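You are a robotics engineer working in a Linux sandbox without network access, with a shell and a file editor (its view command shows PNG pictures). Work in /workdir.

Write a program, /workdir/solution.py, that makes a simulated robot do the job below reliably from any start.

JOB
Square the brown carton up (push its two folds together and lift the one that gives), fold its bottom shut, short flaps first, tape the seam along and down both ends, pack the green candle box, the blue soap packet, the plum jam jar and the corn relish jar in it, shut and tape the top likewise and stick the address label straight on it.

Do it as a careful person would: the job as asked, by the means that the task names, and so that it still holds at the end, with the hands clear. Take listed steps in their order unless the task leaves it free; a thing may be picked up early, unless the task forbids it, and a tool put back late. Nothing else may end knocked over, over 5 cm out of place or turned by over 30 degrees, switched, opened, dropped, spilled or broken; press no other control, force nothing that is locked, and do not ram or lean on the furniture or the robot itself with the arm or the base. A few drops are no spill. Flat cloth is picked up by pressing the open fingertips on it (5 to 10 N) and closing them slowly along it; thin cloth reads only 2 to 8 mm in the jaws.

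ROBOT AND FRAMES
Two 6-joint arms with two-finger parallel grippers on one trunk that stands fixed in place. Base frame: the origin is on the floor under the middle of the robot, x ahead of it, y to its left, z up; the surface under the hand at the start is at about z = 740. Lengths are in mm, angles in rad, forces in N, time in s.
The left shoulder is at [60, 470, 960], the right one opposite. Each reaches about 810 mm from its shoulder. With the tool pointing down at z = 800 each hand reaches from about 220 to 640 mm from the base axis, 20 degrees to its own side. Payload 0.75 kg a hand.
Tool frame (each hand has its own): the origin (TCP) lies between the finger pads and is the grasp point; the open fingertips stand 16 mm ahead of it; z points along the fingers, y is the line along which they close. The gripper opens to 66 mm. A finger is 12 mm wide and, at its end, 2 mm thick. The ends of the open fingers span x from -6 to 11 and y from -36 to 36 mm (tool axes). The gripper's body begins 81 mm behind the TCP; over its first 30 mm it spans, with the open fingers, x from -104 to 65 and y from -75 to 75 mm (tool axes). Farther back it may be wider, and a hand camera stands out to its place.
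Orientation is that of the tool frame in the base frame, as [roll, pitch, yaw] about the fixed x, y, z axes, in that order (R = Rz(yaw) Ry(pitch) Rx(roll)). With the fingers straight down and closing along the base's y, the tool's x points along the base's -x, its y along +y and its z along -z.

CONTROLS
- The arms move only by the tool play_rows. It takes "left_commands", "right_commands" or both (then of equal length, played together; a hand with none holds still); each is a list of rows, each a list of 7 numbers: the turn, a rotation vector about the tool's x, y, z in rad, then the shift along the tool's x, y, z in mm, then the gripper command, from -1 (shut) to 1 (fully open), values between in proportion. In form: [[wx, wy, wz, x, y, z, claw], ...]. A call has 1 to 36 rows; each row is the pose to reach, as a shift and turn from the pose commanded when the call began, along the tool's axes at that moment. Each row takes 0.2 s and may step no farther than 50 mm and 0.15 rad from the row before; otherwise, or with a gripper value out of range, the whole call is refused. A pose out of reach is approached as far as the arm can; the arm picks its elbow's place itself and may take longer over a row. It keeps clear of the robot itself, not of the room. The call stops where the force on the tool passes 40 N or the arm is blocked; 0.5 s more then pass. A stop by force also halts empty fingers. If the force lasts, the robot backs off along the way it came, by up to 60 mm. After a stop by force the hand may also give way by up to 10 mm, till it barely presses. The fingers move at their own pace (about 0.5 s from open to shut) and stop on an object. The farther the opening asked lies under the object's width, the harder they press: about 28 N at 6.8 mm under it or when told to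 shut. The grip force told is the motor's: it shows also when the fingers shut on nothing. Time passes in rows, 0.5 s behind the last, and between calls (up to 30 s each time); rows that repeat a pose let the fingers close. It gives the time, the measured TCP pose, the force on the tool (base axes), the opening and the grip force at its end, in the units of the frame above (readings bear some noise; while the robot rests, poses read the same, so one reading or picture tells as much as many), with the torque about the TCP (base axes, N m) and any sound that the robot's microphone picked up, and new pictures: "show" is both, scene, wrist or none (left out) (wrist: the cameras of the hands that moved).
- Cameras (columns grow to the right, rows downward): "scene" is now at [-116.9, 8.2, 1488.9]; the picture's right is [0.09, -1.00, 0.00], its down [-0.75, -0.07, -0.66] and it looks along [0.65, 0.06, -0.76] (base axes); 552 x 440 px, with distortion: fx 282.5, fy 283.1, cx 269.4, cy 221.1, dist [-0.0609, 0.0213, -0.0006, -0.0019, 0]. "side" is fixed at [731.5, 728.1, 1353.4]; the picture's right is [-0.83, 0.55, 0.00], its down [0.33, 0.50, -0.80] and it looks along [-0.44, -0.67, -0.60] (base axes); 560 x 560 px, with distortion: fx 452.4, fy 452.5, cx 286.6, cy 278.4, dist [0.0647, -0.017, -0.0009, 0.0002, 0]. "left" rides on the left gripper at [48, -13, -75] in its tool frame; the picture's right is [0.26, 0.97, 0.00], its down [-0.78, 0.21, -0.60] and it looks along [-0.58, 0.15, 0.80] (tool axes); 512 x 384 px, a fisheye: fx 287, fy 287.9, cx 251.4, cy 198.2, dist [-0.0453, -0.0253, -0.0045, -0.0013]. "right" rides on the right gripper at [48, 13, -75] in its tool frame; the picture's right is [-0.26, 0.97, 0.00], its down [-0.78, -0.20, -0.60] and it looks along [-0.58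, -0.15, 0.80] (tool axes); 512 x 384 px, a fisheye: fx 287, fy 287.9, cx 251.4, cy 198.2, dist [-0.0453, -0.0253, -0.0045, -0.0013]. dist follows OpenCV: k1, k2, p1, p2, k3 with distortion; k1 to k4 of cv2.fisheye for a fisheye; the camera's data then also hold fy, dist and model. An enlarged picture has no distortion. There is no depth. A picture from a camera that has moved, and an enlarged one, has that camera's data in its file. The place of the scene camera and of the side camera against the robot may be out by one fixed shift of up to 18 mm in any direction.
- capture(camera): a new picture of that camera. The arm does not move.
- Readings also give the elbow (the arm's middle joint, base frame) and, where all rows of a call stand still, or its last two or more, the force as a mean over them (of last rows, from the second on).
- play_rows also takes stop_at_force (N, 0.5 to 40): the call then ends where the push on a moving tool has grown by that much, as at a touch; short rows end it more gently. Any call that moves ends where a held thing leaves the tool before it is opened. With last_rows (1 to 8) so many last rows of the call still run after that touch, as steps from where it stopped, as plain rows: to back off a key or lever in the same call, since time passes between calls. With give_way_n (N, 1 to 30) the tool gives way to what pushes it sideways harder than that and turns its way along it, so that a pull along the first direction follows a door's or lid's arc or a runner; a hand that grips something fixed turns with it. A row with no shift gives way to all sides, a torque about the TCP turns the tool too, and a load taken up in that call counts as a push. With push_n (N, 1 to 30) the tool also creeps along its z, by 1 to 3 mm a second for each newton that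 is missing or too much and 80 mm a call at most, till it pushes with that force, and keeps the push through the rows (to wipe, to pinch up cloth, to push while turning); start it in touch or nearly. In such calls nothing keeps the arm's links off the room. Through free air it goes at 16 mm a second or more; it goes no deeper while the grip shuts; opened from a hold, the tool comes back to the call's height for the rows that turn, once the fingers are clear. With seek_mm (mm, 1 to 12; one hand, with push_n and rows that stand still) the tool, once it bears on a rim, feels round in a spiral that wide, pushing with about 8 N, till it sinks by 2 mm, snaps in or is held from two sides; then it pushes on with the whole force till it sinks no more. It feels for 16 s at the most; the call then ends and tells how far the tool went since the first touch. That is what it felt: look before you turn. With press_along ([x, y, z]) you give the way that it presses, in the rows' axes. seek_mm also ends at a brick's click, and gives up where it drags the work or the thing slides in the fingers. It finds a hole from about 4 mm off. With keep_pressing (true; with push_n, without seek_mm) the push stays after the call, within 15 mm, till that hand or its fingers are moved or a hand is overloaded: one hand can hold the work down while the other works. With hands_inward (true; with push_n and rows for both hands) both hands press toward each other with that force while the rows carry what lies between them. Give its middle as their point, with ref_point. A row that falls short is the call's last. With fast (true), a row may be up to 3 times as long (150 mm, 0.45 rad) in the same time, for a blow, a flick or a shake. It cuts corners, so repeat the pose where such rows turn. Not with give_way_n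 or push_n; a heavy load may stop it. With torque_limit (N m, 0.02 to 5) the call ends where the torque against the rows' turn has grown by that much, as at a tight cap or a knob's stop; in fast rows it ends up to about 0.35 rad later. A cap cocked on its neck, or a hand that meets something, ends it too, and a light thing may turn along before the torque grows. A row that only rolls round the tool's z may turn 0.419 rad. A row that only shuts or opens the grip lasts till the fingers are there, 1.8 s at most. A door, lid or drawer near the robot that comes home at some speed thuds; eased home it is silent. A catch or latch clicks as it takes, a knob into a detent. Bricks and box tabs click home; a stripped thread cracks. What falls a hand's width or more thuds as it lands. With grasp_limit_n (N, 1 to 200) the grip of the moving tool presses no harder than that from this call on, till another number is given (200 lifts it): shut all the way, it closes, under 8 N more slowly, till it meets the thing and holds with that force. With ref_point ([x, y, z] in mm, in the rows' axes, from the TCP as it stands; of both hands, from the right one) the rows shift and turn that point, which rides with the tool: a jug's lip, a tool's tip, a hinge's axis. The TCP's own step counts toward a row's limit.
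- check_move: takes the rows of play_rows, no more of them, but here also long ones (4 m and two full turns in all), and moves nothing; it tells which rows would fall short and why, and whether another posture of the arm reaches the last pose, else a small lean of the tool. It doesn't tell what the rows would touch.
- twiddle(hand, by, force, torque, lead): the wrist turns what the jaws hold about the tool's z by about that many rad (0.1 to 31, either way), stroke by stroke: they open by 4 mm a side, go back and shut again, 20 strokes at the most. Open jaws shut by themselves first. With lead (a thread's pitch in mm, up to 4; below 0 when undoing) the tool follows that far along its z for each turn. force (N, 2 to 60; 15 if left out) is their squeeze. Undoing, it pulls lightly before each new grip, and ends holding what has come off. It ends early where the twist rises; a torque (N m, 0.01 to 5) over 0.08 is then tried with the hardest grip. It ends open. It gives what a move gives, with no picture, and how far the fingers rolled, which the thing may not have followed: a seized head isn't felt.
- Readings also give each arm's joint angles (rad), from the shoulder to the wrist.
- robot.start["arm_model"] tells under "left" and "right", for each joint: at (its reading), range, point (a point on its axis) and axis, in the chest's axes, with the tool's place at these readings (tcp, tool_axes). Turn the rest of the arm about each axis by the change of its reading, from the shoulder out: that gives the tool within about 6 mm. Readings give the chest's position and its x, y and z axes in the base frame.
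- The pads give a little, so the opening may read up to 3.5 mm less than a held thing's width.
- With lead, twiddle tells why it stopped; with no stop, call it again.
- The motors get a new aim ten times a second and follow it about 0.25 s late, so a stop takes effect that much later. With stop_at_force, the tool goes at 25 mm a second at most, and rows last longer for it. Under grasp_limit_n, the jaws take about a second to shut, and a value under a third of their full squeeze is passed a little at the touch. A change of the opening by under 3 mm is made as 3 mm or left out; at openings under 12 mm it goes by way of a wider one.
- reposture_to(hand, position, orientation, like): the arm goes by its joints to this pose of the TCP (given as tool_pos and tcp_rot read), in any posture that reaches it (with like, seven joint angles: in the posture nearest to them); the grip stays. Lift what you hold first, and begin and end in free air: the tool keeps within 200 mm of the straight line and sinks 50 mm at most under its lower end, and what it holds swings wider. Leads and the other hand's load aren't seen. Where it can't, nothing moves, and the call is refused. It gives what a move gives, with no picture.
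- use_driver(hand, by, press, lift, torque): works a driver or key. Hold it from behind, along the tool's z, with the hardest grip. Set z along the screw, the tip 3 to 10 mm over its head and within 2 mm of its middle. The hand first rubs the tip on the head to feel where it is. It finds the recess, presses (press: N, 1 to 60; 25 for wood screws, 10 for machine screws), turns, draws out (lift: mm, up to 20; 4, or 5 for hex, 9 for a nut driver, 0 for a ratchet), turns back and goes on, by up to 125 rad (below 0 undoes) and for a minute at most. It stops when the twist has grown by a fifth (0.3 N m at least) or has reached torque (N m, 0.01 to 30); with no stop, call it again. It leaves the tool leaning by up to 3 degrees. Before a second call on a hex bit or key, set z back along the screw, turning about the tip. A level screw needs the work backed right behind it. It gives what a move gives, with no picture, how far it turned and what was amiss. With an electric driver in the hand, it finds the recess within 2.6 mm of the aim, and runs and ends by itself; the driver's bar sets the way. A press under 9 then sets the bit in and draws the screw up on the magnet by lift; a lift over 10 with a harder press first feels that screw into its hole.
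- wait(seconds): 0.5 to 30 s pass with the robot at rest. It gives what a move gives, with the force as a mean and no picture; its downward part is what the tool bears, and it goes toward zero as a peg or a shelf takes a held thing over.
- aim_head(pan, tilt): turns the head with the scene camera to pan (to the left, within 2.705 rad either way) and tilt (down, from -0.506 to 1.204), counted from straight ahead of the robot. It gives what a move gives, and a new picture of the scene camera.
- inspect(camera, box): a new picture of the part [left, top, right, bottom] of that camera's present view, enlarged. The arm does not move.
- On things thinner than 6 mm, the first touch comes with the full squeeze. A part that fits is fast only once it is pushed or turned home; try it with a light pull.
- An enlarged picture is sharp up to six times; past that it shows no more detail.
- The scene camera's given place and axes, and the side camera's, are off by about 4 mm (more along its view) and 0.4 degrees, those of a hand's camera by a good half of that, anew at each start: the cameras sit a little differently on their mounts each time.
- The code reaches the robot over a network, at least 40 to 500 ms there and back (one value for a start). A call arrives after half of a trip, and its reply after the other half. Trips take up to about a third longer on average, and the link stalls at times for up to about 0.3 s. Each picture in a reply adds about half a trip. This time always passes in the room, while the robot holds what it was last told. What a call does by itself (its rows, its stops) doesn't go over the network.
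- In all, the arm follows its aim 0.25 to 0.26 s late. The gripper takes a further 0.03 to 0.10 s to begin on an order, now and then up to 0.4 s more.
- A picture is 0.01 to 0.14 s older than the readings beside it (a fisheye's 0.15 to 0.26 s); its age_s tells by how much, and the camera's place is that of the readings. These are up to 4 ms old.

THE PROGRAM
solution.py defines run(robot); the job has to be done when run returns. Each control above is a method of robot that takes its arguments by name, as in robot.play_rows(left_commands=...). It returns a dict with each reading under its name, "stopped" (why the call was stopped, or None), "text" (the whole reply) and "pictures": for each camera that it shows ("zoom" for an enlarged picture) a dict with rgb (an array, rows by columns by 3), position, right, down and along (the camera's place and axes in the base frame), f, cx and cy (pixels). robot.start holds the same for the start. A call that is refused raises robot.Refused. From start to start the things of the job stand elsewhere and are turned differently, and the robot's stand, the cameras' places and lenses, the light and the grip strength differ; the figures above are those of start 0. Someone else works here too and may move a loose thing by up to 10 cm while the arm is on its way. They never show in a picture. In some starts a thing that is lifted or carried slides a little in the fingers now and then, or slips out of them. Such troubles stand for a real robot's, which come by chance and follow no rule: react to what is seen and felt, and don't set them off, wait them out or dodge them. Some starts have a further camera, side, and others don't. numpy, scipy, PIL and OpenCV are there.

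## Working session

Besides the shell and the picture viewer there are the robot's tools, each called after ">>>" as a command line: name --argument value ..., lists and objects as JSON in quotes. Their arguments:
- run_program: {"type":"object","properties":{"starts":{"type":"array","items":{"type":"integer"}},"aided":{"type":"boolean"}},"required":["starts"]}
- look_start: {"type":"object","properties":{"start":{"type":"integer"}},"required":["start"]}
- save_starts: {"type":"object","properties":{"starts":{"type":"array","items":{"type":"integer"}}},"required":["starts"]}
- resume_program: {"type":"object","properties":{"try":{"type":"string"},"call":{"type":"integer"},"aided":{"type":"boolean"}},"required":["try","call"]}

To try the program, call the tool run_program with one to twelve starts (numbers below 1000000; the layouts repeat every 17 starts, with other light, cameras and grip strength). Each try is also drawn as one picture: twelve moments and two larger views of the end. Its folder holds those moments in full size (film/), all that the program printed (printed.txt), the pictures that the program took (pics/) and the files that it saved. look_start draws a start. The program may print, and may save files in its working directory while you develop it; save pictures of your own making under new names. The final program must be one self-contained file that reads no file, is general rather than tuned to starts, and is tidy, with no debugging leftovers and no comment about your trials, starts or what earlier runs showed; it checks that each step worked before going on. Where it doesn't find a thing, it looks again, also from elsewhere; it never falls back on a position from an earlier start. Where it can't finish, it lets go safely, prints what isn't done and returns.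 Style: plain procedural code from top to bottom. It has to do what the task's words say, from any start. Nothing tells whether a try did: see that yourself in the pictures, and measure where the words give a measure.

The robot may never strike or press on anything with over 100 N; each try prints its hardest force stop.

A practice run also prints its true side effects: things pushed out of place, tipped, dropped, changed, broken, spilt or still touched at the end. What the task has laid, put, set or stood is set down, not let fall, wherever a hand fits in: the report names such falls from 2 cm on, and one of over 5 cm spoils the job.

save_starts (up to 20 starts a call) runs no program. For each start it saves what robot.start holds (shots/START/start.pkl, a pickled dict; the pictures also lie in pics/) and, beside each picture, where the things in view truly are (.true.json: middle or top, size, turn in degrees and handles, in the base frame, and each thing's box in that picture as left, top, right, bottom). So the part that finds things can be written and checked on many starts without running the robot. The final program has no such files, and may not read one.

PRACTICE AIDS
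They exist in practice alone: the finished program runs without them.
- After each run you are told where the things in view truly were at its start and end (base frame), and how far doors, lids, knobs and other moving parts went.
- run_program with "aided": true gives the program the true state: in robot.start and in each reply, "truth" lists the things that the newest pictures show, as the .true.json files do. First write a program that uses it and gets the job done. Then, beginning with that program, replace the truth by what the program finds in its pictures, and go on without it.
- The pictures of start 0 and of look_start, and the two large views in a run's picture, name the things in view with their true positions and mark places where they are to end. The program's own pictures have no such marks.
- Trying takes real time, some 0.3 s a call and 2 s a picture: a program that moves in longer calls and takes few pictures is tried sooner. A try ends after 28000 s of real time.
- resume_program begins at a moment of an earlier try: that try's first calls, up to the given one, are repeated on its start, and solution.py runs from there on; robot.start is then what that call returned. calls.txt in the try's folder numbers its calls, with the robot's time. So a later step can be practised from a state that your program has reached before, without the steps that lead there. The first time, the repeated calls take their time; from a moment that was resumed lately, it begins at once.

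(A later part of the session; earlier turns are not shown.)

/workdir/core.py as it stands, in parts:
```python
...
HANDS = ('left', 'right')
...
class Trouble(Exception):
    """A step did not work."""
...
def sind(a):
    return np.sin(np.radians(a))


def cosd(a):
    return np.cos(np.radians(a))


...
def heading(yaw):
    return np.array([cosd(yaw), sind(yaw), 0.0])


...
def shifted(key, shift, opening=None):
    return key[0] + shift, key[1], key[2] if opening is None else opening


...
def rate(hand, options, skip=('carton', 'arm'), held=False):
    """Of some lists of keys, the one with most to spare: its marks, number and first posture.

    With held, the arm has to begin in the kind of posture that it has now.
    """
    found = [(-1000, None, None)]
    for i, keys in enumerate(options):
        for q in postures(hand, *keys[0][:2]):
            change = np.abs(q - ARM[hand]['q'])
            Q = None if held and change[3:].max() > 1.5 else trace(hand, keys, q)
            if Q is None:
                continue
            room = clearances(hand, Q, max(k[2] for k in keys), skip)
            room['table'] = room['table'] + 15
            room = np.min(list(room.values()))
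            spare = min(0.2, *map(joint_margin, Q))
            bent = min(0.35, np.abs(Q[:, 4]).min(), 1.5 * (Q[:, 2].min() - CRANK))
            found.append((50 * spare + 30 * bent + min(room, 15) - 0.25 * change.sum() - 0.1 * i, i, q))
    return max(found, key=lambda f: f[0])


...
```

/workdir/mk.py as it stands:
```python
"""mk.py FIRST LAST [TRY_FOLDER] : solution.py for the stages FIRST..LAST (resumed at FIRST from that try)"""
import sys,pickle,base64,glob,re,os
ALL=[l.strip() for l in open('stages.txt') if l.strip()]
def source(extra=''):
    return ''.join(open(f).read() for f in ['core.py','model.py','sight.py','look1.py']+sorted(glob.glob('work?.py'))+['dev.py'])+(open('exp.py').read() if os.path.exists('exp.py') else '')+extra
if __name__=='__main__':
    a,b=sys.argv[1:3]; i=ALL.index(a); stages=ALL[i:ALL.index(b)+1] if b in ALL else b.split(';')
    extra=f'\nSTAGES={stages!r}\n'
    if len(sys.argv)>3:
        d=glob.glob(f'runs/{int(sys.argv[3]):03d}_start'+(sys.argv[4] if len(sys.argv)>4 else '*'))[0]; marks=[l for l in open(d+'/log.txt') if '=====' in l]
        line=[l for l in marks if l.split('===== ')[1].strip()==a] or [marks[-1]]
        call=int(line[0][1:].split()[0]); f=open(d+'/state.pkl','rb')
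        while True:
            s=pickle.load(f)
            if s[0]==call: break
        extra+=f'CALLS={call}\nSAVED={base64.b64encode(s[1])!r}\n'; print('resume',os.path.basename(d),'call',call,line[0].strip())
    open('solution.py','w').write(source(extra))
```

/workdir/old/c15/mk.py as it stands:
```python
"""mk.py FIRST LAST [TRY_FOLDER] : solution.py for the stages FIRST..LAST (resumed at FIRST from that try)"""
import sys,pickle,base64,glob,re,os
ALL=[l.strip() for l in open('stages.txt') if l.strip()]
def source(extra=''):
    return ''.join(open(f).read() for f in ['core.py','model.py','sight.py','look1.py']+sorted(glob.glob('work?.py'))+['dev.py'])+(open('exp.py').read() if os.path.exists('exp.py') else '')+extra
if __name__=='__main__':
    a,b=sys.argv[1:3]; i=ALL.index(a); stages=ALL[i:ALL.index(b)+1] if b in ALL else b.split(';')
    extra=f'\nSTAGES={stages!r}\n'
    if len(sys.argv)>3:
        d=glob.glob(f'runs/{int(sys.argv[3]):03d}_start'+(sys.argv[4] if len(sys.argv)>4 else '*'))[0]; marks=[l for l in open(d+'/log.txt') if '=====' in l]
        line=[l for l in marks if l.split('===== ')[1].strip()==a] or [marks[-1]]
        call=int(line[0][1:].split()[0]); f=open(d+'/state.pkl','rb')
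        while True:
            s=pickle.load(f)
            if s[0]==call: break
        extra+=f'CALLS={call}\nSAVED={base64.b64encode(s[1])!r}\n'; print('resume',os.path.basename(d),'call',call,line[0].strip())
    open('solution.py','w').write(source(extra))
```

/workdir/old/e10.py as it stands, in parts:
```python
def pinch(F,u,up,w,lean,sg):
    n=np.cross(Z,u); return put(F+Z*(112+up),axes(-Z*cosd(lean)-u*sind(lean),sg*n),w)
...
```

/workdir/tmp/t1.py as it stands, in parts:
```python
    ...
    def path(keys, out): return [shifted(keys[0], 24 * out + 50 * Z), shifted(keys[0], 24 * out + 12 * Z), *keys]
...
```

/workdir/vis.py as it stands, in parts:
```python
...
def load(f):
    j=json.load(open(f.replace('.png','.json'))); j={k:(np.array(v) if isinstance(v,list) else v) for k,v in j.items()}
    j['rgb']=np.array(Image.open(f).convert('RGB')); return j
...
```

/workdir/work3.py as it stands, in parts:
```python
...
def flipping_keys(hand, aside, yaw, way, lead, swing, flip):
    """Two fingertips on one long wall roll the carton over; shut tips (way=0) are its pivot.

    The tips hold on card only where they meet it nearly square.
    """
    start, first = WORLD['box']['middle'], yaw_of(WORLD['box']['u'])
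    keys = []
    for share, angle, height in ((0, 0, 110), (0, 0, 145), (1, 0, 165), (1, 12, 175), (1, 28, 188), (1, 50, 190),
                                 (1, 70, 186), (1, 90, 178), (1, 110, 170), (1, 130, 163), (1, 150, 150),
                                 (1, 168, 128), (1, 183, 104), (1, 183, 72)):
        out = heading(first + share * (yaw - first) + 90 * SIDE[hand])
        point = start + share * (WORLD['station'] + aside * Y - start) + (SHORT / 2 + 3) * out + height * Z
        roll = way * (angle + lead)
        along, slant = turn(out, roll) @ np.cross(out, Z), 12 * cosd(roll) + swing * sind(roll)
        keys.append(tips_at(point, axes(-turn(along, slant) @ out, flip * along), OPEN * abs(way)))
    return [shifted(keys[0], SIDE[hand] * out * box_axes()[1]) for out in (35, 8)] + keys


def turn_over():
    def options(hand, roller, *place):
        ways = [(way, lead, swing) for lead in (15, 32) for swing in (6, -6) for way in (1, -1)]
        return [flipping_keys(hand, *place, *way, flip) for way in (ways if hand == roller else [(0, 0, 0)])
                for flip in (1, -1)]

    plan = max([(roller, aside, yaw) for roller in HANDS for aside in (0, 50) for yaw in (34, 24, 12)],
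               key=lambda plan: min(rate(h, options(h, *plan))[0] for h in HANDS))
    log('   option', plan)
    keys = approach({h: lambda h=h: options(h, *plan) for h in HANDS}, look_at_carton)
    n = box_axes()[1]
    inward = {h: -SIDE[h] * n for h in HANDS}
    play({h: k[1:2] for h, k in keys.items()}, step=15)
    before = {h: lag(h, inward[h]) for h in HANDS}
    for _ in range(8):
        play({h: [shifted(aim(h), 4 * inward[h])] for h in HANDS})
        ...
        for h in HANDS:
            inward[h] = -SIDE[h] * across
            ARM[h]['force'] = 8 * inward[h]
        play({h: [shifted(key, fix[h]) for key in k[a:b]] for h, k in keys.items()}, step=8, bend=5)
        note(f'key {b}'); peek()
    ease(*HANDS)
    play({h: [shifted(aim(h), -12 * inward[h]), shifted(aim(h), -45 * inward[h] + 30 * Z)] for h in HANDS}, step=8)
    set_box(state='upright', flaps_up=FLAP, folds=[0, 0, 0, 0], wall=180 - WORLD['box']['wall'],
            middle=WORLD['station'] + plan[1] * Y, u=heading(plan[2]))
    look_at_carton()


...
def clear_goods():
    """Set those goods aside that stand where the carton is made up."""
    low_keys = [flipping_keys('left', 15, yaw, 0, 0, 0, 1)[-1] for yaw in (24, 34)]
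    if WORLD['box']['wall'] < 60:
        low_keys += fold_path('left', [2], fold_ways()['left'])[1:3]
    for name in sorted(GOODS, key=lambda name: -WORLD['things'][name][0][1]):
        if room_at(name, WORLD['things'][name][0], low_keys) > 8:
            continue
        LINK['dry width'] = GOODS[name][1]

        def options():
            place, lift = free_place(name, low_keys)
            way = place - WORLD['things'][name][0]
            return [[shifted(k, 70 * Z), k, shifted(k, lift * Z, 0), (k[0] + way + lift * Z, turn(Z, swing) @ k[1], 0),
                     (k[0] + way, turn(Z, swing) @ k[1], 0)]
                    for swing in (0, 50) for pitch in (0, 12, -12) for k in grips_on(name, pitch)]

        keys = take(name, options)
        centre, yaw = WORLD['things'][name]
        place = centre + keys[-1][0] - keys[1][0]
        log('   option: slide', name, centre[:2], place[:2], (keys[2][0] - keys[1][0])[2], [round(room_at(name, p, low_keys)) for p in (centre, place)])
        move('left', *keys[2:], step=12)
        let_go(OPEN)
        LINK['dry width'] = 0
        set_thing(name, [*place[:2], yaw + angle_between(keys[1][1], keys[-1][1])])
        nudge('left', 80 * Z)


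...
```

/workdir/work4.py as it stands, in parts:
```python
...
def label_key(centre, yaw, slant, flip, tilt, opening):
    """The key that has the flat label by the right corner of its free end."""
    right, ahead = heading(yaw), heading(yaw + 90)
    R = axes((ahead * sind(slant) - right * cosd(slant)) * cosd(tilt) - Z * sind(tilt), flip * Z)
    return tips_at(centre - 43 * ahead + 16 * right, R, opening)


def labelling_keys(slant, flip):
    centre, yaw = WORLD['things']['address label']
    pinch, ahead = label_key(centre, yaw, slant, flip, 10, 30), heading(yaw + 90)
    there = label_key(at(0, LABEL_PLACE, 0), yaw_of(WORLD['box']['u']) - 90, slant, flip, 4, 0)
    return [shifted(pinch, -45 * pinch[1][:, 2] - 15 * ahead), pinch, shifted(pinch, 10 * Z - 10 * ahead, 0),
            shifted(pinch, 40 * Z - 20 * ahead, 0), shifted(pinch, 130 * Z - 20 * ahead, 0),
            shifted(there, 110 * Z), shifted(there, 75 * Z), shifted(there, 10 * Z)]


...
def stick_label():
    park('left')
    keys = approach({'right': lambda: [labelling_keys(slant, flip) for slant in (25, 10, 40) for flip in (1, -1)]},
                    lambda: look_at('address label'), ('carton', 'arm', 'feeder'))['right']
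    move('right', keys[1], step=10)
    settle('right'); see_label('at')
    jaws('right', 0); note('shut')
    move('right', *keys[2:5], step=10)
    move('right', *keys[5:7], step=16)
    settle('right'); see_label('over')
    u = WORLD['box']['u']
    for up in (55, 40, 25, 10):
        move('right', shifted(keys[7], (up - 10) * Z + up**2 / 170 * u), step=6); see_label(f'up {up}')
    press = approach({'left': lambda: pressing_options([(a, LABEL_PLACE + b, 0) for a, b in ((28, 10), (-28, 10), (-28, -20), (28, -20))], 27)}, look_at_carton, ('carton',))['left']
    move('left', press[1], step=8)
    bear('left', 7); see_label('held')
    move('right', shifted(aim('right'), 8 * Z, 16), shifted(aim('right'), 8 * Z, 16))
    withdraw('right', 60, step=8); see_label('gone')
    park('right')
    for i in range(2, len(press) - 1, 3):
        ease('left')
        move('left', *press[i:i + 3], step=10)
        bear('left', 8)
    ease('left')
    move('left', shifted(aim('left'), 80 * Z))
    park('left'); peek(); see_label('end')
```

```bash
cd /workdir && export OMP_NUM_THREADS=1 && sed -i 's/for slant in (25, 10, 40) for flip/for slant in (25, 40, 55, 10) for flip/; s/    move(.left., shifted(aim(.left.), 80 \* Z))/    withdraw('"'left'"', 80)/' work4.py && sed -i 's/for aside in (0, 50) for yaw in (34, 24, 12)\]/for aside in (0, 50, 90) for yaw in (34, 24, 12, 0)]/' work3.py && python3 dry.py -v 4 5 6 10 11 12 15 16 | grep -- "---\|turn_over\|stick_label right\|option (\|TROUBLE"; python3 - <<'E'
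import sys; sys.path.insert(0,'tmp')
import json,glob
for n in range(17):
    T={}
    for f in glob.glob(f'shots/{n}/pics/*.true.json'):
        for t in json.load(open(f))['things']: T[t['name']]=t
    print(n,*[(k.split()[-2][:4],int(T[k]['centre'][0]),int(T[k]['centre'][1])) for k in ('address label','green candle box','blue soap packet','plum jam jar','corn relish jar')],int(T['address label']['yaw']))
E
```

```text
--- 4: 307 calls 798.8 s, cpu 11 
   option ('right', 0, 24)
   turn_over left option 0/2 margin 0.52 q4 0.90 elbow 2.16 {}
   turn_over right option 7/16 margin 0.01 q4 1.40 elbow 0.63 {}
   stick_label right option 0/8 margin 0.35 q4 1.37 elbow 1.52 {}
--- 5: 292 calls 772.2 s, cpu 11 
   option ('right', 50, 24)
   turn_over left option 0/2 margin 0.44 q4 0.98 elbow 2.19 {}
   turn_over right option 1/16 margin 0.02 q4 1.25 elbow 0.64 {}
   stick_label right option 0/8 margin 0.28 q4 1.32 elbow 1.33 {}
--- 6: 299 calls 790.6 s, cpu 12 
   option ('right', 0, 24)
   turn_over left option 0/2 margin 0.52 q4 0.90 elbow 2.16 {}
   turn_over right option 1/16 margin 0.20 q4 1.33 elbow 1.03 {}
   stick_label right option 6/8 margin 0.32 q4 1.25 elbow 1.44 {'stand': -18}
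--- 10: 298 calls 768.8 s, cpu 10 
   option ('right', 0, 24)
   turn_over left option 0/2 margin 0.51 q4 0.88 elbow 2.10 {}
   turn_over right option 1/16 margin 0.12 q4 1.35 elbow 0.84 {}
   stick_label right option 6/8 margin 0.27 q4 1.29 elbow 1.32 {}
--- 11: 290 calls 764.6 s, cpu 11 
   option ('right', 0, 24)
   turn_over left option 0/2 margin 0.52 q4 0.90 elbow 2.16 {}
   turn_over right option 1/16 margin 0.20 q4 1.33 elbow 1.03 {}
   stick_label right option 6/8 margin 0.21 q4 1.11 elbow 1.34 {'stand': -28}
--- 12: 291 calls 758.2 s, cpu 10 
   option ('right', 0, 24)
   turn_over left option 0/2 margin 0.52 q4 0.90 elbow 2.16 {}
   turn_over right option 1/16 margin 0.07 q4 1.33 elbow 0.75 {'feeder': 2}
   stick_label right option 1/8 margin 0.31 q4 1.47 elbow 1.40 {}
--- 15: 297 calls 771.6 s, cpu 12 
   option ('right', 0, 24)
   turn_over left option 0/2 margin 0.52 q4 0.90 elbow 2.16 {}
   turn_over right option 1/16 margin 0.20 q4 1.33 elbow 1.03 {}
   stick_label right option 6/8 margin 0.16 q4 1.15 elbow 1.34 {'stand': -30}
--- 16: 274 calls 721.4 s, cpu 10 
   option ('right', 50, 24)
   turn_over left option 0/2 margin 0.44 q4 0.98 elbow 2.23 {}
   turn_over right option 0/16 margin 0.21 q4 1.25 elbow 1.04 {'table': -21, 'feeder': -7}
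   stick_label right option 0/8 margin 0.37 q4 1.34 elbow 1.57 {}
0 ('addr', 419, -360) ('cand', 404, 404) ('soap', 418, 279) ('jam', 293, 464) ('reli', 319, 370) -74
1 ('addr', 495, -300) ('cand', 333, 484) ('soap', 410, 298) ('jam', 335, 375) ('reli', 324, 295) -90
2 ('addr', 472, -403) ('cand', 463, 357) ('soap', 468, 209) ('jam', 332, 316) ('reli', 377, 233) -129
3 ('addr', 495, -400) ('cand', 415, 325) ('soap', 410, 198) ('jam', 311, 368) ('reli', 305, 205) -90
4 ('addr', 408, -361) ('cand', 309, 364) ('soap', 314, 245) ('jam', 228, 348) ('reli', 223, 235) -88
5 ('addr', 395, -300) ('cand', 301, 426) ('soap', 302, 311) ('jam', 205, 405) ('reli', 205, 305) -90
6 ('addr', 434, -411) ('cand', 287, 407) ('soap', 327, 176) ('jam', 253, 296) ('reli', 242, 206) -126
7 ('addr', 471, -297) ('cand', 413, 453) ('soap', 441, 319) ('jam', 288, 420) ('reli', 305, 323) -98
8 ('addr', 656, -368) ('cand', 499, 329) ('soap', 513, 203) ('jam', 382, 314) ('reli', 398, 206) -80
9 ('addr', 574, -412) ('cand', 473, 333) ('soap', 472, 110) ('jam', 369, 322) ('reli', 360, 135) -79
10 ('addr', 463, -422) ('cand', 422, 253) ('soap', 459, 398) ('jam', 347, 357) ('reli', 340, 148) -121
11 ('addr', 407, -308) ('cand', 359, 437) ('soap', 363, 340) ('jam', 282, 440) ('reli', 273, 312) -123
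12 ('addr', 428, -322) ('cand', 403, 466) ('soap', 370, 341) ('jam', 307, 489) ('reli', 279, 276) -59
13 ('addr', 430, -314) ('cand', 461, 463) ('soap', 373, 302) ('jam', 478, 327) ('reli', 337, 486) -68
14 ('addr', 536, -420) ('cand', 390, 375) ('soap', 288, 239) ('jam', 315, 392) ('reli', 335, 171) -112
15 ('addr', 401, -343) ('cand', 300, 455) ('soap', 450, 298) ('jam', 313, 335) ('reli', 274, 252) -126
16 ('addr', 448, -246) ('cand', 450, 439) ('soap', 396, 326) ('jam', 299, 486) ('reli', 288, 373) -77
```

```bash
cd /workdir && export OMP_NUM_THREADS=1 && python3 - <<'E'
s=open('work4.py').read()
s=s.replace("def labelling_keys(slant, flip):","def labelling_keys(slant, tilt, flip):")
s=s.replace("label_key(centre, yaw, slant, flip, 10, 30), heading","label_key(centre, yaw, slant, flip, tilt, 36), heading")
s=s.replace("shifted(pinch, -45 * pinch[1][:, 2] - 15 * ahead)","shifted(pinch, -45 * pinch[1][:, 2] * [1, 1, 0] - 15 * ahead)")
s=s.replace("[labelling_keys(slant, flip) for slant in (25, 40, 55, 10) for flip in (1, -1)]","[labelling_keys(slant, tilt, flip) for tilt in (10, 22)\n                                       for slant in (25, 10, 40) for flip in (1, -1)]")
open('work4.py','w').write(s)
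E
cat > dry_more.py <<'E'
if '-f' in __import__('sys').argv:
    def turn_over():
        for roller in HANDS:
            for aside in (0,50):
                out=[]
                for yaw in (45,34,24,12,0,-12):
                    r=[]
                    for h in HANDS:
                        ways = [(way, lead, swing) for lead in (15, 32) for swing in (6, -6) for way in (1, -1)]
                        o=[flipping_keys(h, aside,yaw, *way, flip) for way in (ways if h == roller else [(0, 0, 0)]) for flip in (1, -1)]
                        r.append(max(-99,rate(h,o)[0]))
                    out.append('%4.0f/%3.0f'%tuple(r))
                print('FLIP',roller[0],'%2d'%aside,*out)
        raise Trouble('x')
E
python3 dry.py -f 1 4 16 | grep -- "FLIP\|---"; python3 dry.py 6 11 15 | grep -- "---"
```

```text
--- 1: 121 calls 305.6 s, cpu 6 
FLIP l  0  -16/-99    9/ 23   12/ 18   12/ 23   12/ 32   12/ 32
FLIP l 50  -16/-99    9/ 25    9/ 31    9/ 27    9/ 32    9/ 32
FLIP r  0  -13/-99    4/ 26   15/ 21   15/ 18   15/ 12   15/ 12
FLIP r 50  -13/-99    4/ 28   15/ 32   15/ 28   15/ 12   15/ 12
--- 4: 141 calls 341.2 s, cpu 7 
FLIP l  0  -19/-99   -9/ 27   -7/ 27   -8/ 23  -13/ 22  -13/ 27
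FLIP l 50  -17/-99  -11/ 25   -7/ 27   -7/ 27  -13/ 27  -13/ 27
FLIP r  0  -13/-99    4/  9   14/ 23   14/ 22   14/ 20   14/ 23
FLIP r 50  -13/-99    4/  8   14/ 23   14/ 23   14/ 23   14/ 23
--- 16: 113 calls 293.6 s, cpu 6 
FLIP l  0  -16/-99    9/  4   12/  7   12/  7   12/  7   12/  7
FLIP l 50  -16/-99    9/  0   12/  7   12/  7   12/  7    9/  7
FLIP r  0  -13/-99    4/-13   15/-11   15/-20   15/ -9   15/  3
FLIP r 50  -13/-99    4/  7   15/ 12   15/  6   15/  6   15/  6
--- 6: 299 calls 790.8 s, cpu 12 stick_label:l(arm=-12)
--- 11: 291 calls 769.0 s, cpu 11 clear_goods:r(feeder=-17) stick_label:l(arm=-12)
--- 15: 298 calls 773.4 s, cpu 11 stick_label:l(arm=-12)
```

```bash
cd /workdir && export OMP_NUM_THREADS=1 && python3 - <<'E'
s=open('core.py').read()
s=s.replace("room['table'] = room['table'] + 15","room['table'] = 2.5 * room['table'] + 15")
open('core.py','w').write(s)
s=open('work3.py').read()
s=s.replace("for aside in (0, 50, 90) for yaw in (34, 24, 12, 0)]","for aside in (0, 50) for yaw in (24, 12, 0)]").replace("key=lambda plan: min(rate(","key=lambda plan: sum(rate(")
s=s.replace("12 * cosd(roll) + swing * sind(roll)","12 * cosd(roll) + swing * sind(roll)\n        slant += 6 * cosd(roll) * (height < 100)")
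s=s.replace("flipping_keys('left', 15, yaw, 0, 0, 0, 1)[-1] for yaw in (24, 34)","flipping_keys('left', 15, yaw, 0, 0, 0, 1)[-1] for yaw in (24, 34)")
open('work3.py','w').write(s)
s=open('stages.txt').read().replace("turn_over\n","clear_goods( )\nturn_over\n"); open('stages.txt','w').write(s)
E
python3 dry.py | grep -v "slide\|yaw\|drag" | sed 's/stick_label:l(arm=-1.)//' | paste -sd' ' | sed 's/---/\n/g; s/  */ /g'; python3 mk.py survey stick_label
```

```text
 0: 288 calls 758.4 s, cpu 10 turn_over:l(m=0.03) option ('left', 0, 24) 
 1: 282 calls 736.8 s, cpu 10 turn_over:l(m=0.03) option ('left', 0, 24) 
 2: 286 calls 765.8 s, cpu 9 pack_all:l5(carton=-2) option ('right', 0, 24) 
 3: 291 calls 771.4 s, cpu 10 turn_over:l(m=0.03) option ('left', 0, 24) 
 4: 298 calls 778.8 s, cpu 9 turn_over:r(m=0.01) option ('right', 0, 24) 
 5: 292 calls 773.2 s, cpu 9 turn_over:r(m=0.02) option ('right', 0, 24) 
 6: 298 calls 781.2 s, cpu 10 turn_over:l(m=0.03) option ('left', 0, 24) 
 7: 275 calls 725.8 s, cpu 9 turn_over:l(m=0.03) option ('left', 0, 24) 
 8: 287 calls 771.8 s, cpu 9 option ('right', 0, 24) 
 9: 290 calls 767.8 s, cpu 9 option ('right', 0, 24) 
 10: 296 calls 764.6 s, cpu 9 clear_goods:r(feeder=-17) pack_all:l5(carton=-13) option ('right', 0, 24) 
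 11: 290 calls 762.8 s, cpu 9 clear_goods:r(feeder=-17) turn_over:l(m=0.03) option ('left', 0, 24) 
 12: 284 calls 747.8 s, cpu 9 turn_over:r(m=0.07) option ('right', 50, 24) 
 13: 276 calls 735.2 s, cpu 9 option ('right', 50, 24) 
 14: 290 calls 763.8 s, cpu 13 pack_all:l8(jam=-1) option ('right', 0, 24) 
 15: 297 calls 764.2 s, cpu 10 turn_over:l(m=0.03) option ('left', 0, 24) 
 16: 274 calls 720.6 s, cpu 8 turn_over:r(table=-8,feeder=-7) option ('right', 50, 24)
```

```bash
cd /workdir && export OMP_NUM_THREADS=1 && python3 - <<'E'
s=open('work3.py').read()
s=s.replace("def options(hand, roller, *place):","def options(hand, *place):").replace("ways if hand == roller else","ways if hand == 'right' else")
s=s.replace("[(roller, aside, yaw) for roller in HANDS for aside in (0, 50) for yaw in (24, 12, 0)]","[(aside, yaw) for aside in (0, 25, 50) for yaw in (24, 12, 0)]")
s=s.replace("plan[1] * Y, u=heading(plan[2])","plan[0] * Y, u=heading(plan[1])")
open('work3.py','w').write(s)
E
: > dry_more.py; python3 dry.py 0 1 3 4 5 6 7 11 16| grep -v "slide\|yaw\|drag" | sed 's/stick_label:l(arm=-1.)//' | paste -sd' ' | sed 's/---/\n/g; s/  */ /g'; python3 mk.py survey stick_label
```

```text
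 0: 289 calls 763.8 s, cpu 10 option (0, 24) 
 1: 283 calls 745.2 s, cpu 10 option (0, 24) 
 3: 292 calls 776.0 s, cpu 10 option (0, 24) 
 4: 298 calls 778.8 s, cpu 9 turn_over:r(m=0.01) option (0, 24) 
 5: 292 calls 773.2 s, cpu 9 turn_over:r(m=0.02) option (0, 24) 
 6: 299 calls 790.4 s, cpu 10 option (0, 24) 
 7: 276 calls 734.2 s, cpu 9 option (0, 24) 
 11: 291 calls 768.8 s, cpu 9 clear_goods:r(feeder=-17) option (0, 24) 
 16: 274 calls 720.6 s, cpu 8 turn_over:r(table=-8,feeder=-7) option (50, 24)
```

>>> run_program --starts '[17,19,21,22,23,25]' --aided true

```text
start 17: the program ran to its end; ended at 295 s after 163 calls; force stops 0; side effects: farm carton back is still touched; picture: runs/089_start17/film.png
truly, at the start (base frame, mm): brown carton middle [330.0, 102.0, 742.0], turned -85.0 degrees; green candle box middle [404.0, 404.0, 760.0], turned -83.0 degrees; brown carton inside top [286.0, 98.0, 828.0], turned -85.0 degrees; blue soap packet middle [418.0, 279.0, 755.0], turned 7.0 degrees; plum jam jar middle [293.0, 464.0, 773.0], turned -162.0 degrees; corn relish jar middle [319.0, 370.0, 773.0], turned -106.0 degrees; address label middle [419.0, -360.0, 815.0], turned -74.0 degrees; brown carton front bottom flap middle [237.0, 94.0, 742.0], turned to 0.0 degrees (shut 90.0, open 0.0); brown carton back bottom flap middle [252.0, -75.0, 752.0], turned to 0.0 degrees (shut 90.0, open 0.0); brown carton back wall middle [345.0, -67.0, 752.0], turned to 178.0 degrees (shut 90.0, open 0.0); brown carton left bottom flap middle [237.0, 129.0, 749.0], turned to 0.0 degrees (shut 90.0, open 0.0); brown carton left wall middle [327.0, 137.0, 749.0], turned to 2.0 degrees (shut 90.0, open 0.0); brown carton front top flap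 middle [423.0, 111.0, 742.0], turned to 0.0 degrees (shut 90.0, open 0.0); brown carton left top flap middle [416.0, 146.0, 749.0], turned to 0.0 degrees (shut 90.0, open 0.0); brown carton back top flap middle [439.0, -58.0, 752.0], turned to 0.0 degrees (shut 90.0, open 0.0); red tape gun middle [596.0, 426.0, 769.0], turned -77.0 degrees
truly, at the end (base frame, mm): brown carton middle [376.0, -71.0, 742.0], turned -80.0 degrees; green candle box middle [404.0, 404.0, 760.0], turned -83.0 degrees; brown carton inside top [332.0, -79.0, 828.0], turned -80.0 degrees; blue soap packet middle [418.0, 280.0, 755.0], turned 9.0 degrees; plum jam jar middle [293.0, 464.0, 773.0], turned -162.0 degrees; corn relish jar middle [379.0, 518.0, 773.0], turned -106.0 degrees; address label middle [419.0, -360.0, 815.0], turned -74.0 degrees; brown carton back wall middle [355.0, 45.0, 868.0], turned to 46.1 degrees (shut 90.0, open 0.0); brown carton back bottom flap middle [263.0, 29.0, 867.0], turned to 1.5 degrees (shut 90.0, open 0.0); brown carton left wall middle [345.0, 106.0, 804.0], turned to 133.9 degrees (shut 90.0, open 0.0); brown carton back top flap middle [448.0, 61.0, 868.0], turned to 0.1 degrees (shut 90.0, open 0.0); brown carton left bottom flap middle [256.0, 91.0, 804.0], turned to -0.1 degrees (shut 90.0, open 0.0); brown carton left top flap middle [433.0, 122.0, 804.0], turned to 0.0 degrees (shut 90.0, open 0.0); brown carton right bottom flap middle [298.0, -148.0, 806.0], turned to -0.1 degrees (shut 90.0, open 0.0); brown carton front bottom flap middle [283.0, -87.0, 743.0], turned to 1.1 degrees (shut 90.0, open 0.0); brown carton right wall middle [386.0, -132.0, 806.0], turned to 133.9 degrees (shut 90.0, open 0.0)
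truly, parts that move: brown carton front bottom flap turns from 90 (shut) to 0 (open) degrees: 0 at the start, 0 to 1.1 on the way, 1.1 at the end; brown carton back bottom flap turns from 90 (shut) to 0 (open) degrees: 0 at the start, 0 to 1.5 on the way, 1.5 at the end; brown carton back wall turns from 90 (shut) to 0 (open) degrees: 178 at the start, 45 to 178 on the way, 46.1 at the end; brown carton left bottom flap turns from 90 (shut) to 0 (open) degrees: 0 at the start, -0.1 to 0 on the way, -0.1 at the end; brown carton left wall turns from 90 (shut) to 0 (open) degrees: 2 at the start, 2 to 135 on the way, 133.9 at the end; brown carton front top flap turns from 90 (shut) to 0 (open) degrees: 0 at the start, 0 to 0.2 on the way, 0.2 at the end; brown carton left top flap turns from 90 (shut) to 0 (open) degrees: 0 at the start, 0 to 0 on the way, 0 at the end; brown carton back top flap turns from 90 (shut) to 0 (open) degrees: 0 at the start, 0 to 0.1 on the way, 0.1 at the end
TROUBLE in stand_up the right hand fell short ['stand_up:1288', 'approach:526', 'play:276']

start 19: the program ran to its end; ended at 228 s after 129 calls; force stops 0; side effects: farm carton back is still touched; farm carton back bottom is still touched; picture: runs/089_start19/film.png
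truly, at the start (base frame, mm): brown carton middle [426.0, 11.0, 742.0], turned -86.0 degrees; green candle box middle [463.0, 357.0, 760.0], turned -48.0 degrees; brown carton inside top [382.0, 7.0, 828.0], turned -86.0 degrees; blue soap packet middle [468.0, 209.0, 755.0], turned 14.0 degrees; plum jam jar middle [332.0, 316.0, 773.0], turned -75.0 degrees; corn relish jar middle [377.0, 233.0, 773.0], turned -95.0 degrees; address label middle [472.0, -403.0, 815.0], turned -129.0 degrees; brown carton front bottom flap middle [332.0, 4.0, 742.0], turned to 0.0 degrees (shut 90.0, open 0.0); brown carton left bottom flap middle [334.0, 39.0, 749.0], turned to 0.0 degrees (shut 90.0, open 0.0); brown carton back bottom flap middle [345.0, -166.0, 752.0], turned to 0.0 degrees (shut 90.0, open 0.0); brown carton left wall middle [423.0, 46.0, 749.0], turned to 2.0 degrees (shut 90.0, open 0.0); brown carton back wall middle [439.0, -159.0, 752.0], turned to 178.0 degrees (shut 90.0, open 0.0); brown carton front top flap middle [520.0, 17.0, 742.0], turned to 0.0 degrees (shut 90.0, open 0.0); brown carton left top flap middle [513.0, 52.0, 749.0], turned to 0.0 degrees (shut 90.0, open 0.0); brown carton back top flap middle [532.0, -152.0, 752.0], turned to 0.0 degrees (shut 90.0, open 0.0); label feeder middle [493.0, -419.0, 777.0], turned -129.0 degrees
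truly, at the end (base frame, mm): brown carton middle [427.0, -189.0, 748.0], turned -90.0 degrees; green candle box middle [463.0, 357.0, 760.0], turned -48.0 degrees; brown carton inside top [382.0, -184.0, 835.0], turned -90.0 degrees; blue soap packet middle [479.0, 225.0, 755.0], turned 14.0 degrees; plum jam jar middle [332.0, 316.0, 773.0], turned -75.0 degrees; corn relish jar middle [377.0, 233.0, 773.0], turned -95.0 degrees; address label middle [472.0, -403.0, 815.0], turned -129.0 degrees; brown carton back wall middle [426.0, -62.0, 865.0], turned to 45.0 degrees (shut 90.0, open 0.0); brown carton back bottom flap middle [332.0, -62.0, 860.0], turned to 6.3 degrees (shut 90.0, open 0.0); brown carton left wall middle [426.0, -4.0, 799.0], turned to 135.0 degrees (shut 90.0, open 0.0); brown carton back top flap middle [520.0, -61.0, 865.0], turned to 0.0 degrees (shut 90.0, open 0.0); brown carton left bottom flap middle [336.0, -3.0, 797.0], turned to -2.7 degrees (shut 90.0, open 0.0); brown carton left top flap middle [516.0, -4.0, 799.0], turned to -0.0 degrees (shut 90.0, open 0.0); brown carton right bottom flap middle [337.0, -247.0, 814.0], turned to 0.0 degrees (shut 90.0, open 0.0); brown carton front bottom flap middle [333.0, -189.0, 749.0], turned to 1.2 degrees (shut 90.0, open 0.0); brown carton right wall middle [427.0, -246.0, 815.0], turned to 135.0 degrees (shut 90.0, open 0.0)
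truly, parts that move: brown carton front bottom flap turns from 90 (shut) to 0 (open) degrees: 0 at the start, 0 to 1.3 on the way, 1.2 at the end; brown carton left bottom flap turns from 90 (shut) to 0 (open) degrees: 0 at the start, -2.7 to 0 on the way, -2.7 at the end; brown carton back bottom flap turns from 90 (shut) to 0 (open) degrees: 0 at the start, 0 to 6.3 on the way, 6.3 at the end; brown carton left wall turns from 90 (shut) to 0 (open) degrees: 2 at the start, 2 to 135 on the way, 135 at the end; brown carton back wall turns from 90 (shut) to 0 (open) degrees: 178 at the start, 45 to 178 on the way, 45 at the end; brown carton front top flap turns from 90 (shut) to 0 (open) degrees: 0 at the start, 0 to 0 on the way, 0 at the end; brown carton left top flap turns from 90 (shut) to 0 (open) degrees: 0 at the start, 0 to 0 on the way, -0 at the end; brown carton back top flap turns from 90 (shut) to 0 (open) degrees: 0 at the start, 0 to 0 on the way, 0 at the end
TROUBLE in stand_up the work does not stay put ['stand_up:1288', 'approach:529']

start 21: the program ran to its end; ended at 709 s after 367 calls; force stops 0; side effects: plum jam jar was let fall 3 cm into its place; picture: runs/089_start21/film.png
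truly, at the start (base frame, mm): brown carton middle [339.0, 39.0, 742.0], turned -77.0 degrees; green candle box middle [309.0, 364.0, 760.0], turned -99.0 degrees; brown carton inside top [296.0, 29.0, 828.0], turned -77.0 degrees; blue soap packet middle [314.0, 245.0, 755.0], turned 4.0 degrees; plum jam jar middle [228.0, 348.0, 773.0], turned 45.0 degrees; corn relish jar middle [223.0, 235.0, 773.0], turned -61.0 degrees; address label middle [408.0, -361.0, 815.0], turned -88.0 degrees; brown carton back wall middle [378.0, -127.0, 752.0], turned to 178.0 degrees (shut 90.0, open 0.0); brown carton left wall middle [331.0, 73.0, 749.0], turned to 2.0 degrees (shut 90.0, open 0.0); brown carton front top flap middle [431.0, 60.0, 742.0], turned to 0.0 degrees (shut 90.0, open 0.0); brown carton front bottom flap middle [248.0, 17.0, 742.0], turned to 0.0 degrees (shut 90.0, open 0.0); brown carton back top flap middle [469.0, -105.0, 752.0], turned to 0.0 degrees (shut 90.0, open 0.0); brown carton back bottom flap middle [286.0, -148.0, 752.0], turned to 0.0 degrees (shut 90.0, open 0.0); brown carton left top flap middle [419.0, 93.0, 749.0], turned to 0.0 degrees (shut 90.0, open 0.0); brown carton left bottom flap middle [244.0, 53.0, 749.0], turned to 0.0 degrees (shut 90.0, open 0.0); red tape gun middle [451.0, 422.0, 769.0], turned -97.0 degrees
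truly, at the end (base frame, mm): brown carton middle [324.0, 73.0, 792.0], turned 33.0 degrees; green candle box middle [436.0, -24.0, 767.0], turned 33.0 degrees; brown carton inside top [371.0, 0.0, 748.0], turned 33.0 degrees; blue soap packet middle [435.0, -21.0, 802.0], turned -148.0 degrees; plum jam jar middle [233.0, 345.0, 773.0], turned 46.0 degrees; corn relish jar middle [223.0, 235.0, 773.0], turned -61.0 degrees; address label middle [408.0, -361.0, 815.0], turned -88.0 degrees; brown carton front top flap middle [308.0, 98.0, 874.0], turned to -43.3 degrees (shut 90.0, open 0.0); red tape gun middle [465.0, 412.0, 769.0], turned -92.0 degrees; brown carton front bottom flap middle [347.0, 37.0, 742.0], turned to 90.3 degrees (shut 90.0, open 0.0); brown carton right top flap middle [474.0, 67.0, 882.0], turned to 0.0 degrees (shut 90.0, open 0.0); brown carton right wall middle [474.0, 67.0, 792.0], turned to 89.4 degrees (shut 90.0, open 0.0); label feeder middle [434.0, -360.0, 777.0], turned -88.0 degrees; brown carton right bottom flap middle [438.0, 43.0, 746.0], turned to 90.0 degrees (shut 90.0, open 0.0); brown carton left top flap middle [269.0, -66.0, 882.0], turned to 0.0 degrees (shut 90.0, open 0.0); brown carton left bottom flap middle [305.0, -42.0, 746.0], turned to 90.9 degrees (shut 90.0, open 0.0)
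truly, parts that move: brown carton back wall turns from 90 (shut) to 0 (open) degrees: 178 at the start, 45 to 178 on the way, 90.6 at the end; brown carton left wall turns from 90 (shut) to 0 (open) degrees: 2 at the start, 2 to 135 on the way, 89.4 at the end; brown carton front top flap turns from 90 (shut) to 0 (open) degrees: 0 at the start, -86.3 to 2.6 on the way, -43.3 at the end; brown carton front bottom flap turns from 90 (shut) to 0 (open) degrees: 0 at the start, -1.3 to 90.5 on the way, 90.3 at the end; brown carton back top flap turns from 90 (shut) to 0 (open) degrees: 0 at the start, -81.9 to 2.9 on the way, -40.7 at the end; brown carton back bottom flap turns from 90 (shut) to 0 (open) degrees: 0 at the start, -10.5 to 90.4 on the way, 90.2 at the end; brown carton left top flap turns from 90 (shut) to 0 (open) degrees: 0 at the start, 0 to 0 on the way, 0 at the end; brown carton left bottom flap turns from 90 (shut) to 0 (open) degrees: 0 at the start, 0 to 172 on the way, 90.9 at the end
TROUBLE in pack_all stopped in row 6 (left hand): the held thing left the tool; the commanded pose is now the measured one ['pack_all:1874', 'pack:1859', 'move:286', 'play:279']

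start 22: the program ran to its end; ended at 1031 s after 571 calls; force stops 0; side effects: none; picture: runs/089_start22/film.png
truly, at the start (base frame, mm): brown carton middle [315.0, 105.0, 742.0], turned -90.0 degrees; green candle box middle [301.0, 426.0, 760.0], turned 119.0 degrees; brown carton inside top [270.0, 105.0, 828.0], turned -90.0 degrees; blue soap packet middle [302.0, 311.0, 755.0], turned -111.0 degrees; plum jam jar middle [205.0, 405.0, 773.0], turned -90.0 degrees; corn relish jar middle [205.0, 305.0, 773.0], turned -90.0 degrees; address label middle [395.0, -300.0, 815.0], turned -90.0 degrees; label feeder middle [421.0, -300.0, 777.0], turned -90.0 degrees; red tape gun middle [450.0, 406.0, 769.0], turned -82.0 degrees; brown carton left wall middle [315.0, 140.0, 749.0], turned to 2.0 degrees (shut 90.0, open 0.0); brown carton left bottom flap middle [225.0, 140.0, 749.0], turned to 0.0 degrees (shut 90.0, open 0.0)
truly, at the end (base frame, mm): brown carton middle [302.0, 58.0, 792.0], turned 49.0 degrees; green candle box middle [437.0, -2.0, 767.0], turned -131.0 degrees; brown carton inside top [367.0, 1.0, 748.0], turned 49.0 degrees; blue soap packet middle [439.0, 0.0, 802.0], turned -131.0 degrees; plum jam jar middle [401.0, 67.0, 781.0], turned 140.0 degrees; corn relish jar middle [359.0, 13.0, 777.0], turned -41.0 degrees; address label middle [395.0, -300.0, 815.0], turned -90.0 degrees; brown carton left top flap middle [316.0, -57.0, 839.0], turned to 89.7 degrees (shut 90.0, open 0.0); brown carton left wall middle [288.0, -90.0, 792.0], turned to 89.0 degrees (shut 90.0, open 0.0); brown carton left bottom flap middle [316.0, -57.0, 745.0], turned to 89.7 degrees (shut 90.0, open 0.0); brown carton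 front top flap middle [334.0, 29.0, 843.0], turned to 89.7 degrees (shut 90.0, open 0.0); red tape gun middle [547.0, 461.0, 769.0], turned -136.0 degrees; brown carton back top flap middle [402.0, -26.0, 843.0], turned to 89.7 degrees (shut 90.0, open 0.0); brown carton back wall middle [434.0, -54.0, 792.0], turned to 91.0 degrees (shut 90.0, open 0.0); brown carton front bottom flap middle [334.0, 29.0, 742.0], turned to 90.0 degrees (shut 90.0, open 0.0); brown carton back bottom flap middle [402.0, -26.0, 742.0], turned to 90.0 degrees (shut 90.0, open 0.0)
truly, parts that move: brown carton left wall turns from 90 (shut) to 0 (open) degrees: 2 at the start, 2 to 135 on the way, 89 at the end; brown carton left bottom flap turns from 90 (shut) to 0 (open) degrees: 0 at the start, 0 to 172 on the way, 89.7 at the end; brown carton back wall turns from 90 (shut) to 0 (open) degrees: 178 at the start, 45 to 178 on the way, 91 at the end; brown carton back top flap turns from 90 (shut) to 0 (open) degrees: 0 at the start, -75.8 to 89.8 on the way, 89.7 at the end; brown carton right wall turns from 90 (shut) to 0 (open) degrees: 2 at the start, 2 to 135 on the way, 89 at the end; brown carton back bottom flap turns from 90 (shut) to 0 (open) degrees: 0 at the start, -11.3 to 90.4 on the way, 90 at the end; brown carton right top flap turns from 90 (shut) to 0 (open) degrees: -0 at the start, -0 to 103.6 on the way, 89.7 at the end; brown carton right bottom flap turns from 90 (shut) to 0 (open) degrees: -0 at the start, -0 to 167 on the way, 89.7 at the end
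TROUBLE in put_gun_back() stopped in row 5 (left hand): the held thing left the tool; the commanded pose is now the measured one ['put_gun_back:1666', 'move:286', 'play:279']

start 23: the program ran to its end; ended at 1019 s after 579 calls; force stops 0; side effects: none; picture: runs/089_start23/film.png
truly, at the start (base frame, mm): brown carton middle [306.0, -20.0, 742.0], turned -93.0 degrees; green candle box middle [287.0, 407.0, 760.0], turned 162.0 degrees; brown carton inside top [262.0, -18.0, 828.0], turned -93.0 degrees; blue soap packet middle [327.0, 176.0, 755.0], turned 84.0 degrees; plum jam jar middle [253.0, 296.0, 773.0], turned 9.0 degrees; corn relish jar middle [242.0, 206.0, 773.0], turned -81.0 degrees; address label middle [434.0, -411.0, 815.0], turned -126.0 degrees; red tape gun middle [498.0, 318.0, 769.0], turned -81.0 degrees; brown carton back wall middle [298.0, -189.0, 752.0], turned to 178.0 degrees (shut 90.0, open 0.0); brown carton back top flap middle [392.0, -194.0, 752.0], turned to 0.0 degrees (shut 90.0, open 0.0); brown carton front top flap middle [400.0, -24.0, 742.0], turned to 0.0 degrees (shut 90.0, open 0.0); brown carton left wall middle [308.0, 15.0, 749.0], turned to 2.0 degrees (shut 90.0, open 0.0); brown carton left top flap middle [398.0, 11.0, 749.0], turned to 0.0 degrees (shut 90.0, open 0.0); brown carton back bottom flap middle [204.0, -185.0, 752.0], turned to 0.0 degrees (shut 90.0, open 0.0); brown carton front bottom flap middle [213.0, -15.0, 742.0], turned to 0.0 degrees (shut 90.0, open 0.0); brown carton left bottom flap middle [218.0, 20.0, 749.0], turned to 0.0 degrees (shut 90.0, open 0.0)
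truly, at the end (base frame, mm): brown carton middle [318.0, 79.0, 792.0], turned 36.0 degrees; green candle box middle [442.0, -12.0, 767.0], turned 35.0 degrees; brown carton inside top [368.0, 9.0, 748.0], turned 36.0 degrees; blue soap packet middle [433.0, -6.0, 802.0], turned -142.0 degrees; plum jam jar middle [415.0, 66.0, 781.0], turned -106.0 degrees; corn relish jar middle [355.0, 24.0, 777.0], turned -75.0 degrees; address label middle [402.0, -27.0, 845.0], turned -52.0 degrees; label feeder middle [455.0, -426.0, 777.0], turned -126.0 degrees
truly, parts that move: brown carton back wall turns from 90 (shut) to 0 (open) degrees: 178 at the start, 45 to 178 on the way, 91.8 at the end; brown carton back top flap turns from 90 (shut) to 0 (open) degrees: 0 at the start, -78.9 to 90.3 on the way, 90 at the end; brown carton front top flap turns from 90 (shut) to 0 (open) degrees: 0 at the start, -89.4 to 90.3 on the way, 90 at the end; brown carton left wall turns from 90 (shut) to 0 (open) degrees: 2 at the start, 2 to 135 on the way, 88.2 at the end; brown carton left top flap turns from 90 (shut) to 0 (open) degrees: 0 at the start, 0 to 159.1 on the way, 89.8 at the end; brown carton back bottom flap turns from 90 (shut) to 0 (open) degrees: 0 at the start, -11.1 to 90.3 on the way, 90 at the end; brown carton front bottom flap turns from 90 (shut) to 0 (open) degrees: 0 at the start, -1 to 90.4 on the way, 90 at the end; brown carton left bottom flap turns from 90 (shut) to 0 (open) degrees: 0 at the start, 0 to 170.8 on the way, 89.7 at the end
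done 1018.2

start 25: the program ran to its end; ended at 1011 s after 468 calls; force stops 0; side effects: farm carton back top is still touched; farm carton front top is still touched; picture: runs/089_start25/film.png
truly, at the start (base frame, mm): brown carton middle [447.0, -31.0, 742.0], turned -68.0 degrees; green candle box middle [499.0, 329.0, 760.0], turned -92.0 degrees; brown carton inside top [405.0, -47.0, 828.0], turned -68.0 degrees; blue soap packet middle [513.0, 203.0, 755.0], turned 61.0 degrees; plum jam jar middle [382.0, 314.0, 773.0], turned -113.0 degrees; corn relish jar middle [398.0, 206.0, 773.0], turned -77.0 degrees; address label middle [656.0, -368.0, 815.0], turned -80.0 degrees; brown carton front bottom flap middle [359.0, -65.0, 742.0], turned to 0.0 degrees (shut 90.0, open 0.0); brown carton left bottom flap middle [350.0, -31.0, 749.0], turned to 0.0 degrees (shut 90.0, open 0.0); brown carton back bottom flap middle [422.0, -223.0, 752.0], turned to 0.0 degrees (shut 90.0, open 0.0); brown carton left wall middle [434.0, 2.0, 749.0], turned to 2.0 degrees (shut 90.0, open 0.0); brown carton back wall middle [509.0, -188.0, 752.0], turned to 178.0 degrees (shut 90.0, open 0.0); brown carton left top flap middle [517.0, 35.0, 749.0], turned to 0.0 degrees (shut 90.0, open 0.0); brown carton front top flap middle [534.0, 4.0, 742.0], turned to 0.0 degrees (shut 90.0, open 0.0); brown carton back top flap middle [596.0, -154.0, 752.0], turned to 0.0 degrees (shut 90.0, open 0.0)
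truly, at the end (base frame, mm): brown carton middle [345.0, 78.0, 792.0], turned 35.0 degrees; green candle box middle [457.0, -20.0, 767.0], turned 37.0 degrees; brown carton inside top [394.0, 7.0, 748.0], turned 35.0 degrees; blue soap packet middle [457.0, -15.0, 802.0], turned -144.0 degrees; plum jam jar middle [441.0, 60.0, 781.0], turned -109.0 degrees; corn relish jar middle [378.0, 23.0, 777.0], turned -72.0 degrees; address label middle [656.0, -368.0, 815.0], turned -80.0 degrees; brown carton right top flap middle [462.0, 52.0, 840.0], turned to 89.5 degrees (shut 90.0, open 0.0); brown carton back top flap middle [425.0, -26.0, 851.0], turned to 79.7 degrees (shut 90.0, open 0.0); brown carton front top flap middle [369.0, 43.0, 850.0], turned to 81.2 degrees (shut 90.0, open 0.0); brown carton right wall middle [497.0, 77.0, 792.0], turned to 87.7 degrees (shut 90.0, open 0.0); brown carton back wall middle [449.0, -61.0, 792.0], turned to 92.3 degrees (shut 90.0, open 0.0); brown carton right bottom flap middle [462.0, 52.0, 745.0], turned to 89.7 degrees (shut 90.0, open 0.0); brown carton left top flap middle [331.0, -35.0, 839.0], turned to 89.9 degrees (shut 90.0, open 0.0); brown carton back bottom flap middle [424.0, -26.0, 742.0], turned to 90.0 degrees (shut 90.0, open 0.0); brown carton front bottom flap middle [369.0, 42.0, 742.0], turned to 90.0 degrees (shut 90.0, open 0.0)
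truly, parts that move: brown carton front bottom flap turns from 90 (shut) to 0 (open) degrees: 0 at the start, -0.9 to 90.4 on the way, 90 at the end; brown carton left bottom flap turns from 90 (shut) to 0 (open) degrees: 0 at the start, 0 to 172 on the way, 91.2 at the end; brown carton back bottom flap turns from 90 (shut) to 0 (open) degrees: 0 at the start, -11.6 to 90.4 on the way, 90 at the end; brown carton left wall turns from 90 (shut) to 0 (open) degrees: 2 at the start, 2 to 135 on the way, 87.7 at the end; brown carton back wall turns from 90 (shut) to 0 (open) degrees: 178 at the start, 45 to 178 on the way, 92.3 at the end; brown carton left top flap turns from 90 (shut) to 0 (open) degrees: 0 at the start, 0 to 162.6 on the way, 89.9 at the end; brown carton front top flap turns from 90 (shut) to 0 (open) degrees: 0 at the start, -81.9 to 90.3 on the way, 81.2 at the end; brown carton back top flap turns from 90 (shut) to 0 (open) degrees: 0 at the start, -79.4 to 90.2 on the way, 79.7 at the end
TROUBLE in take_gun() the left hand cannot reach [629. 363. 825.] ['take_gun:1536', 'grip:1513', 'approach:521', 'choose:1995', 'choose:460']
```

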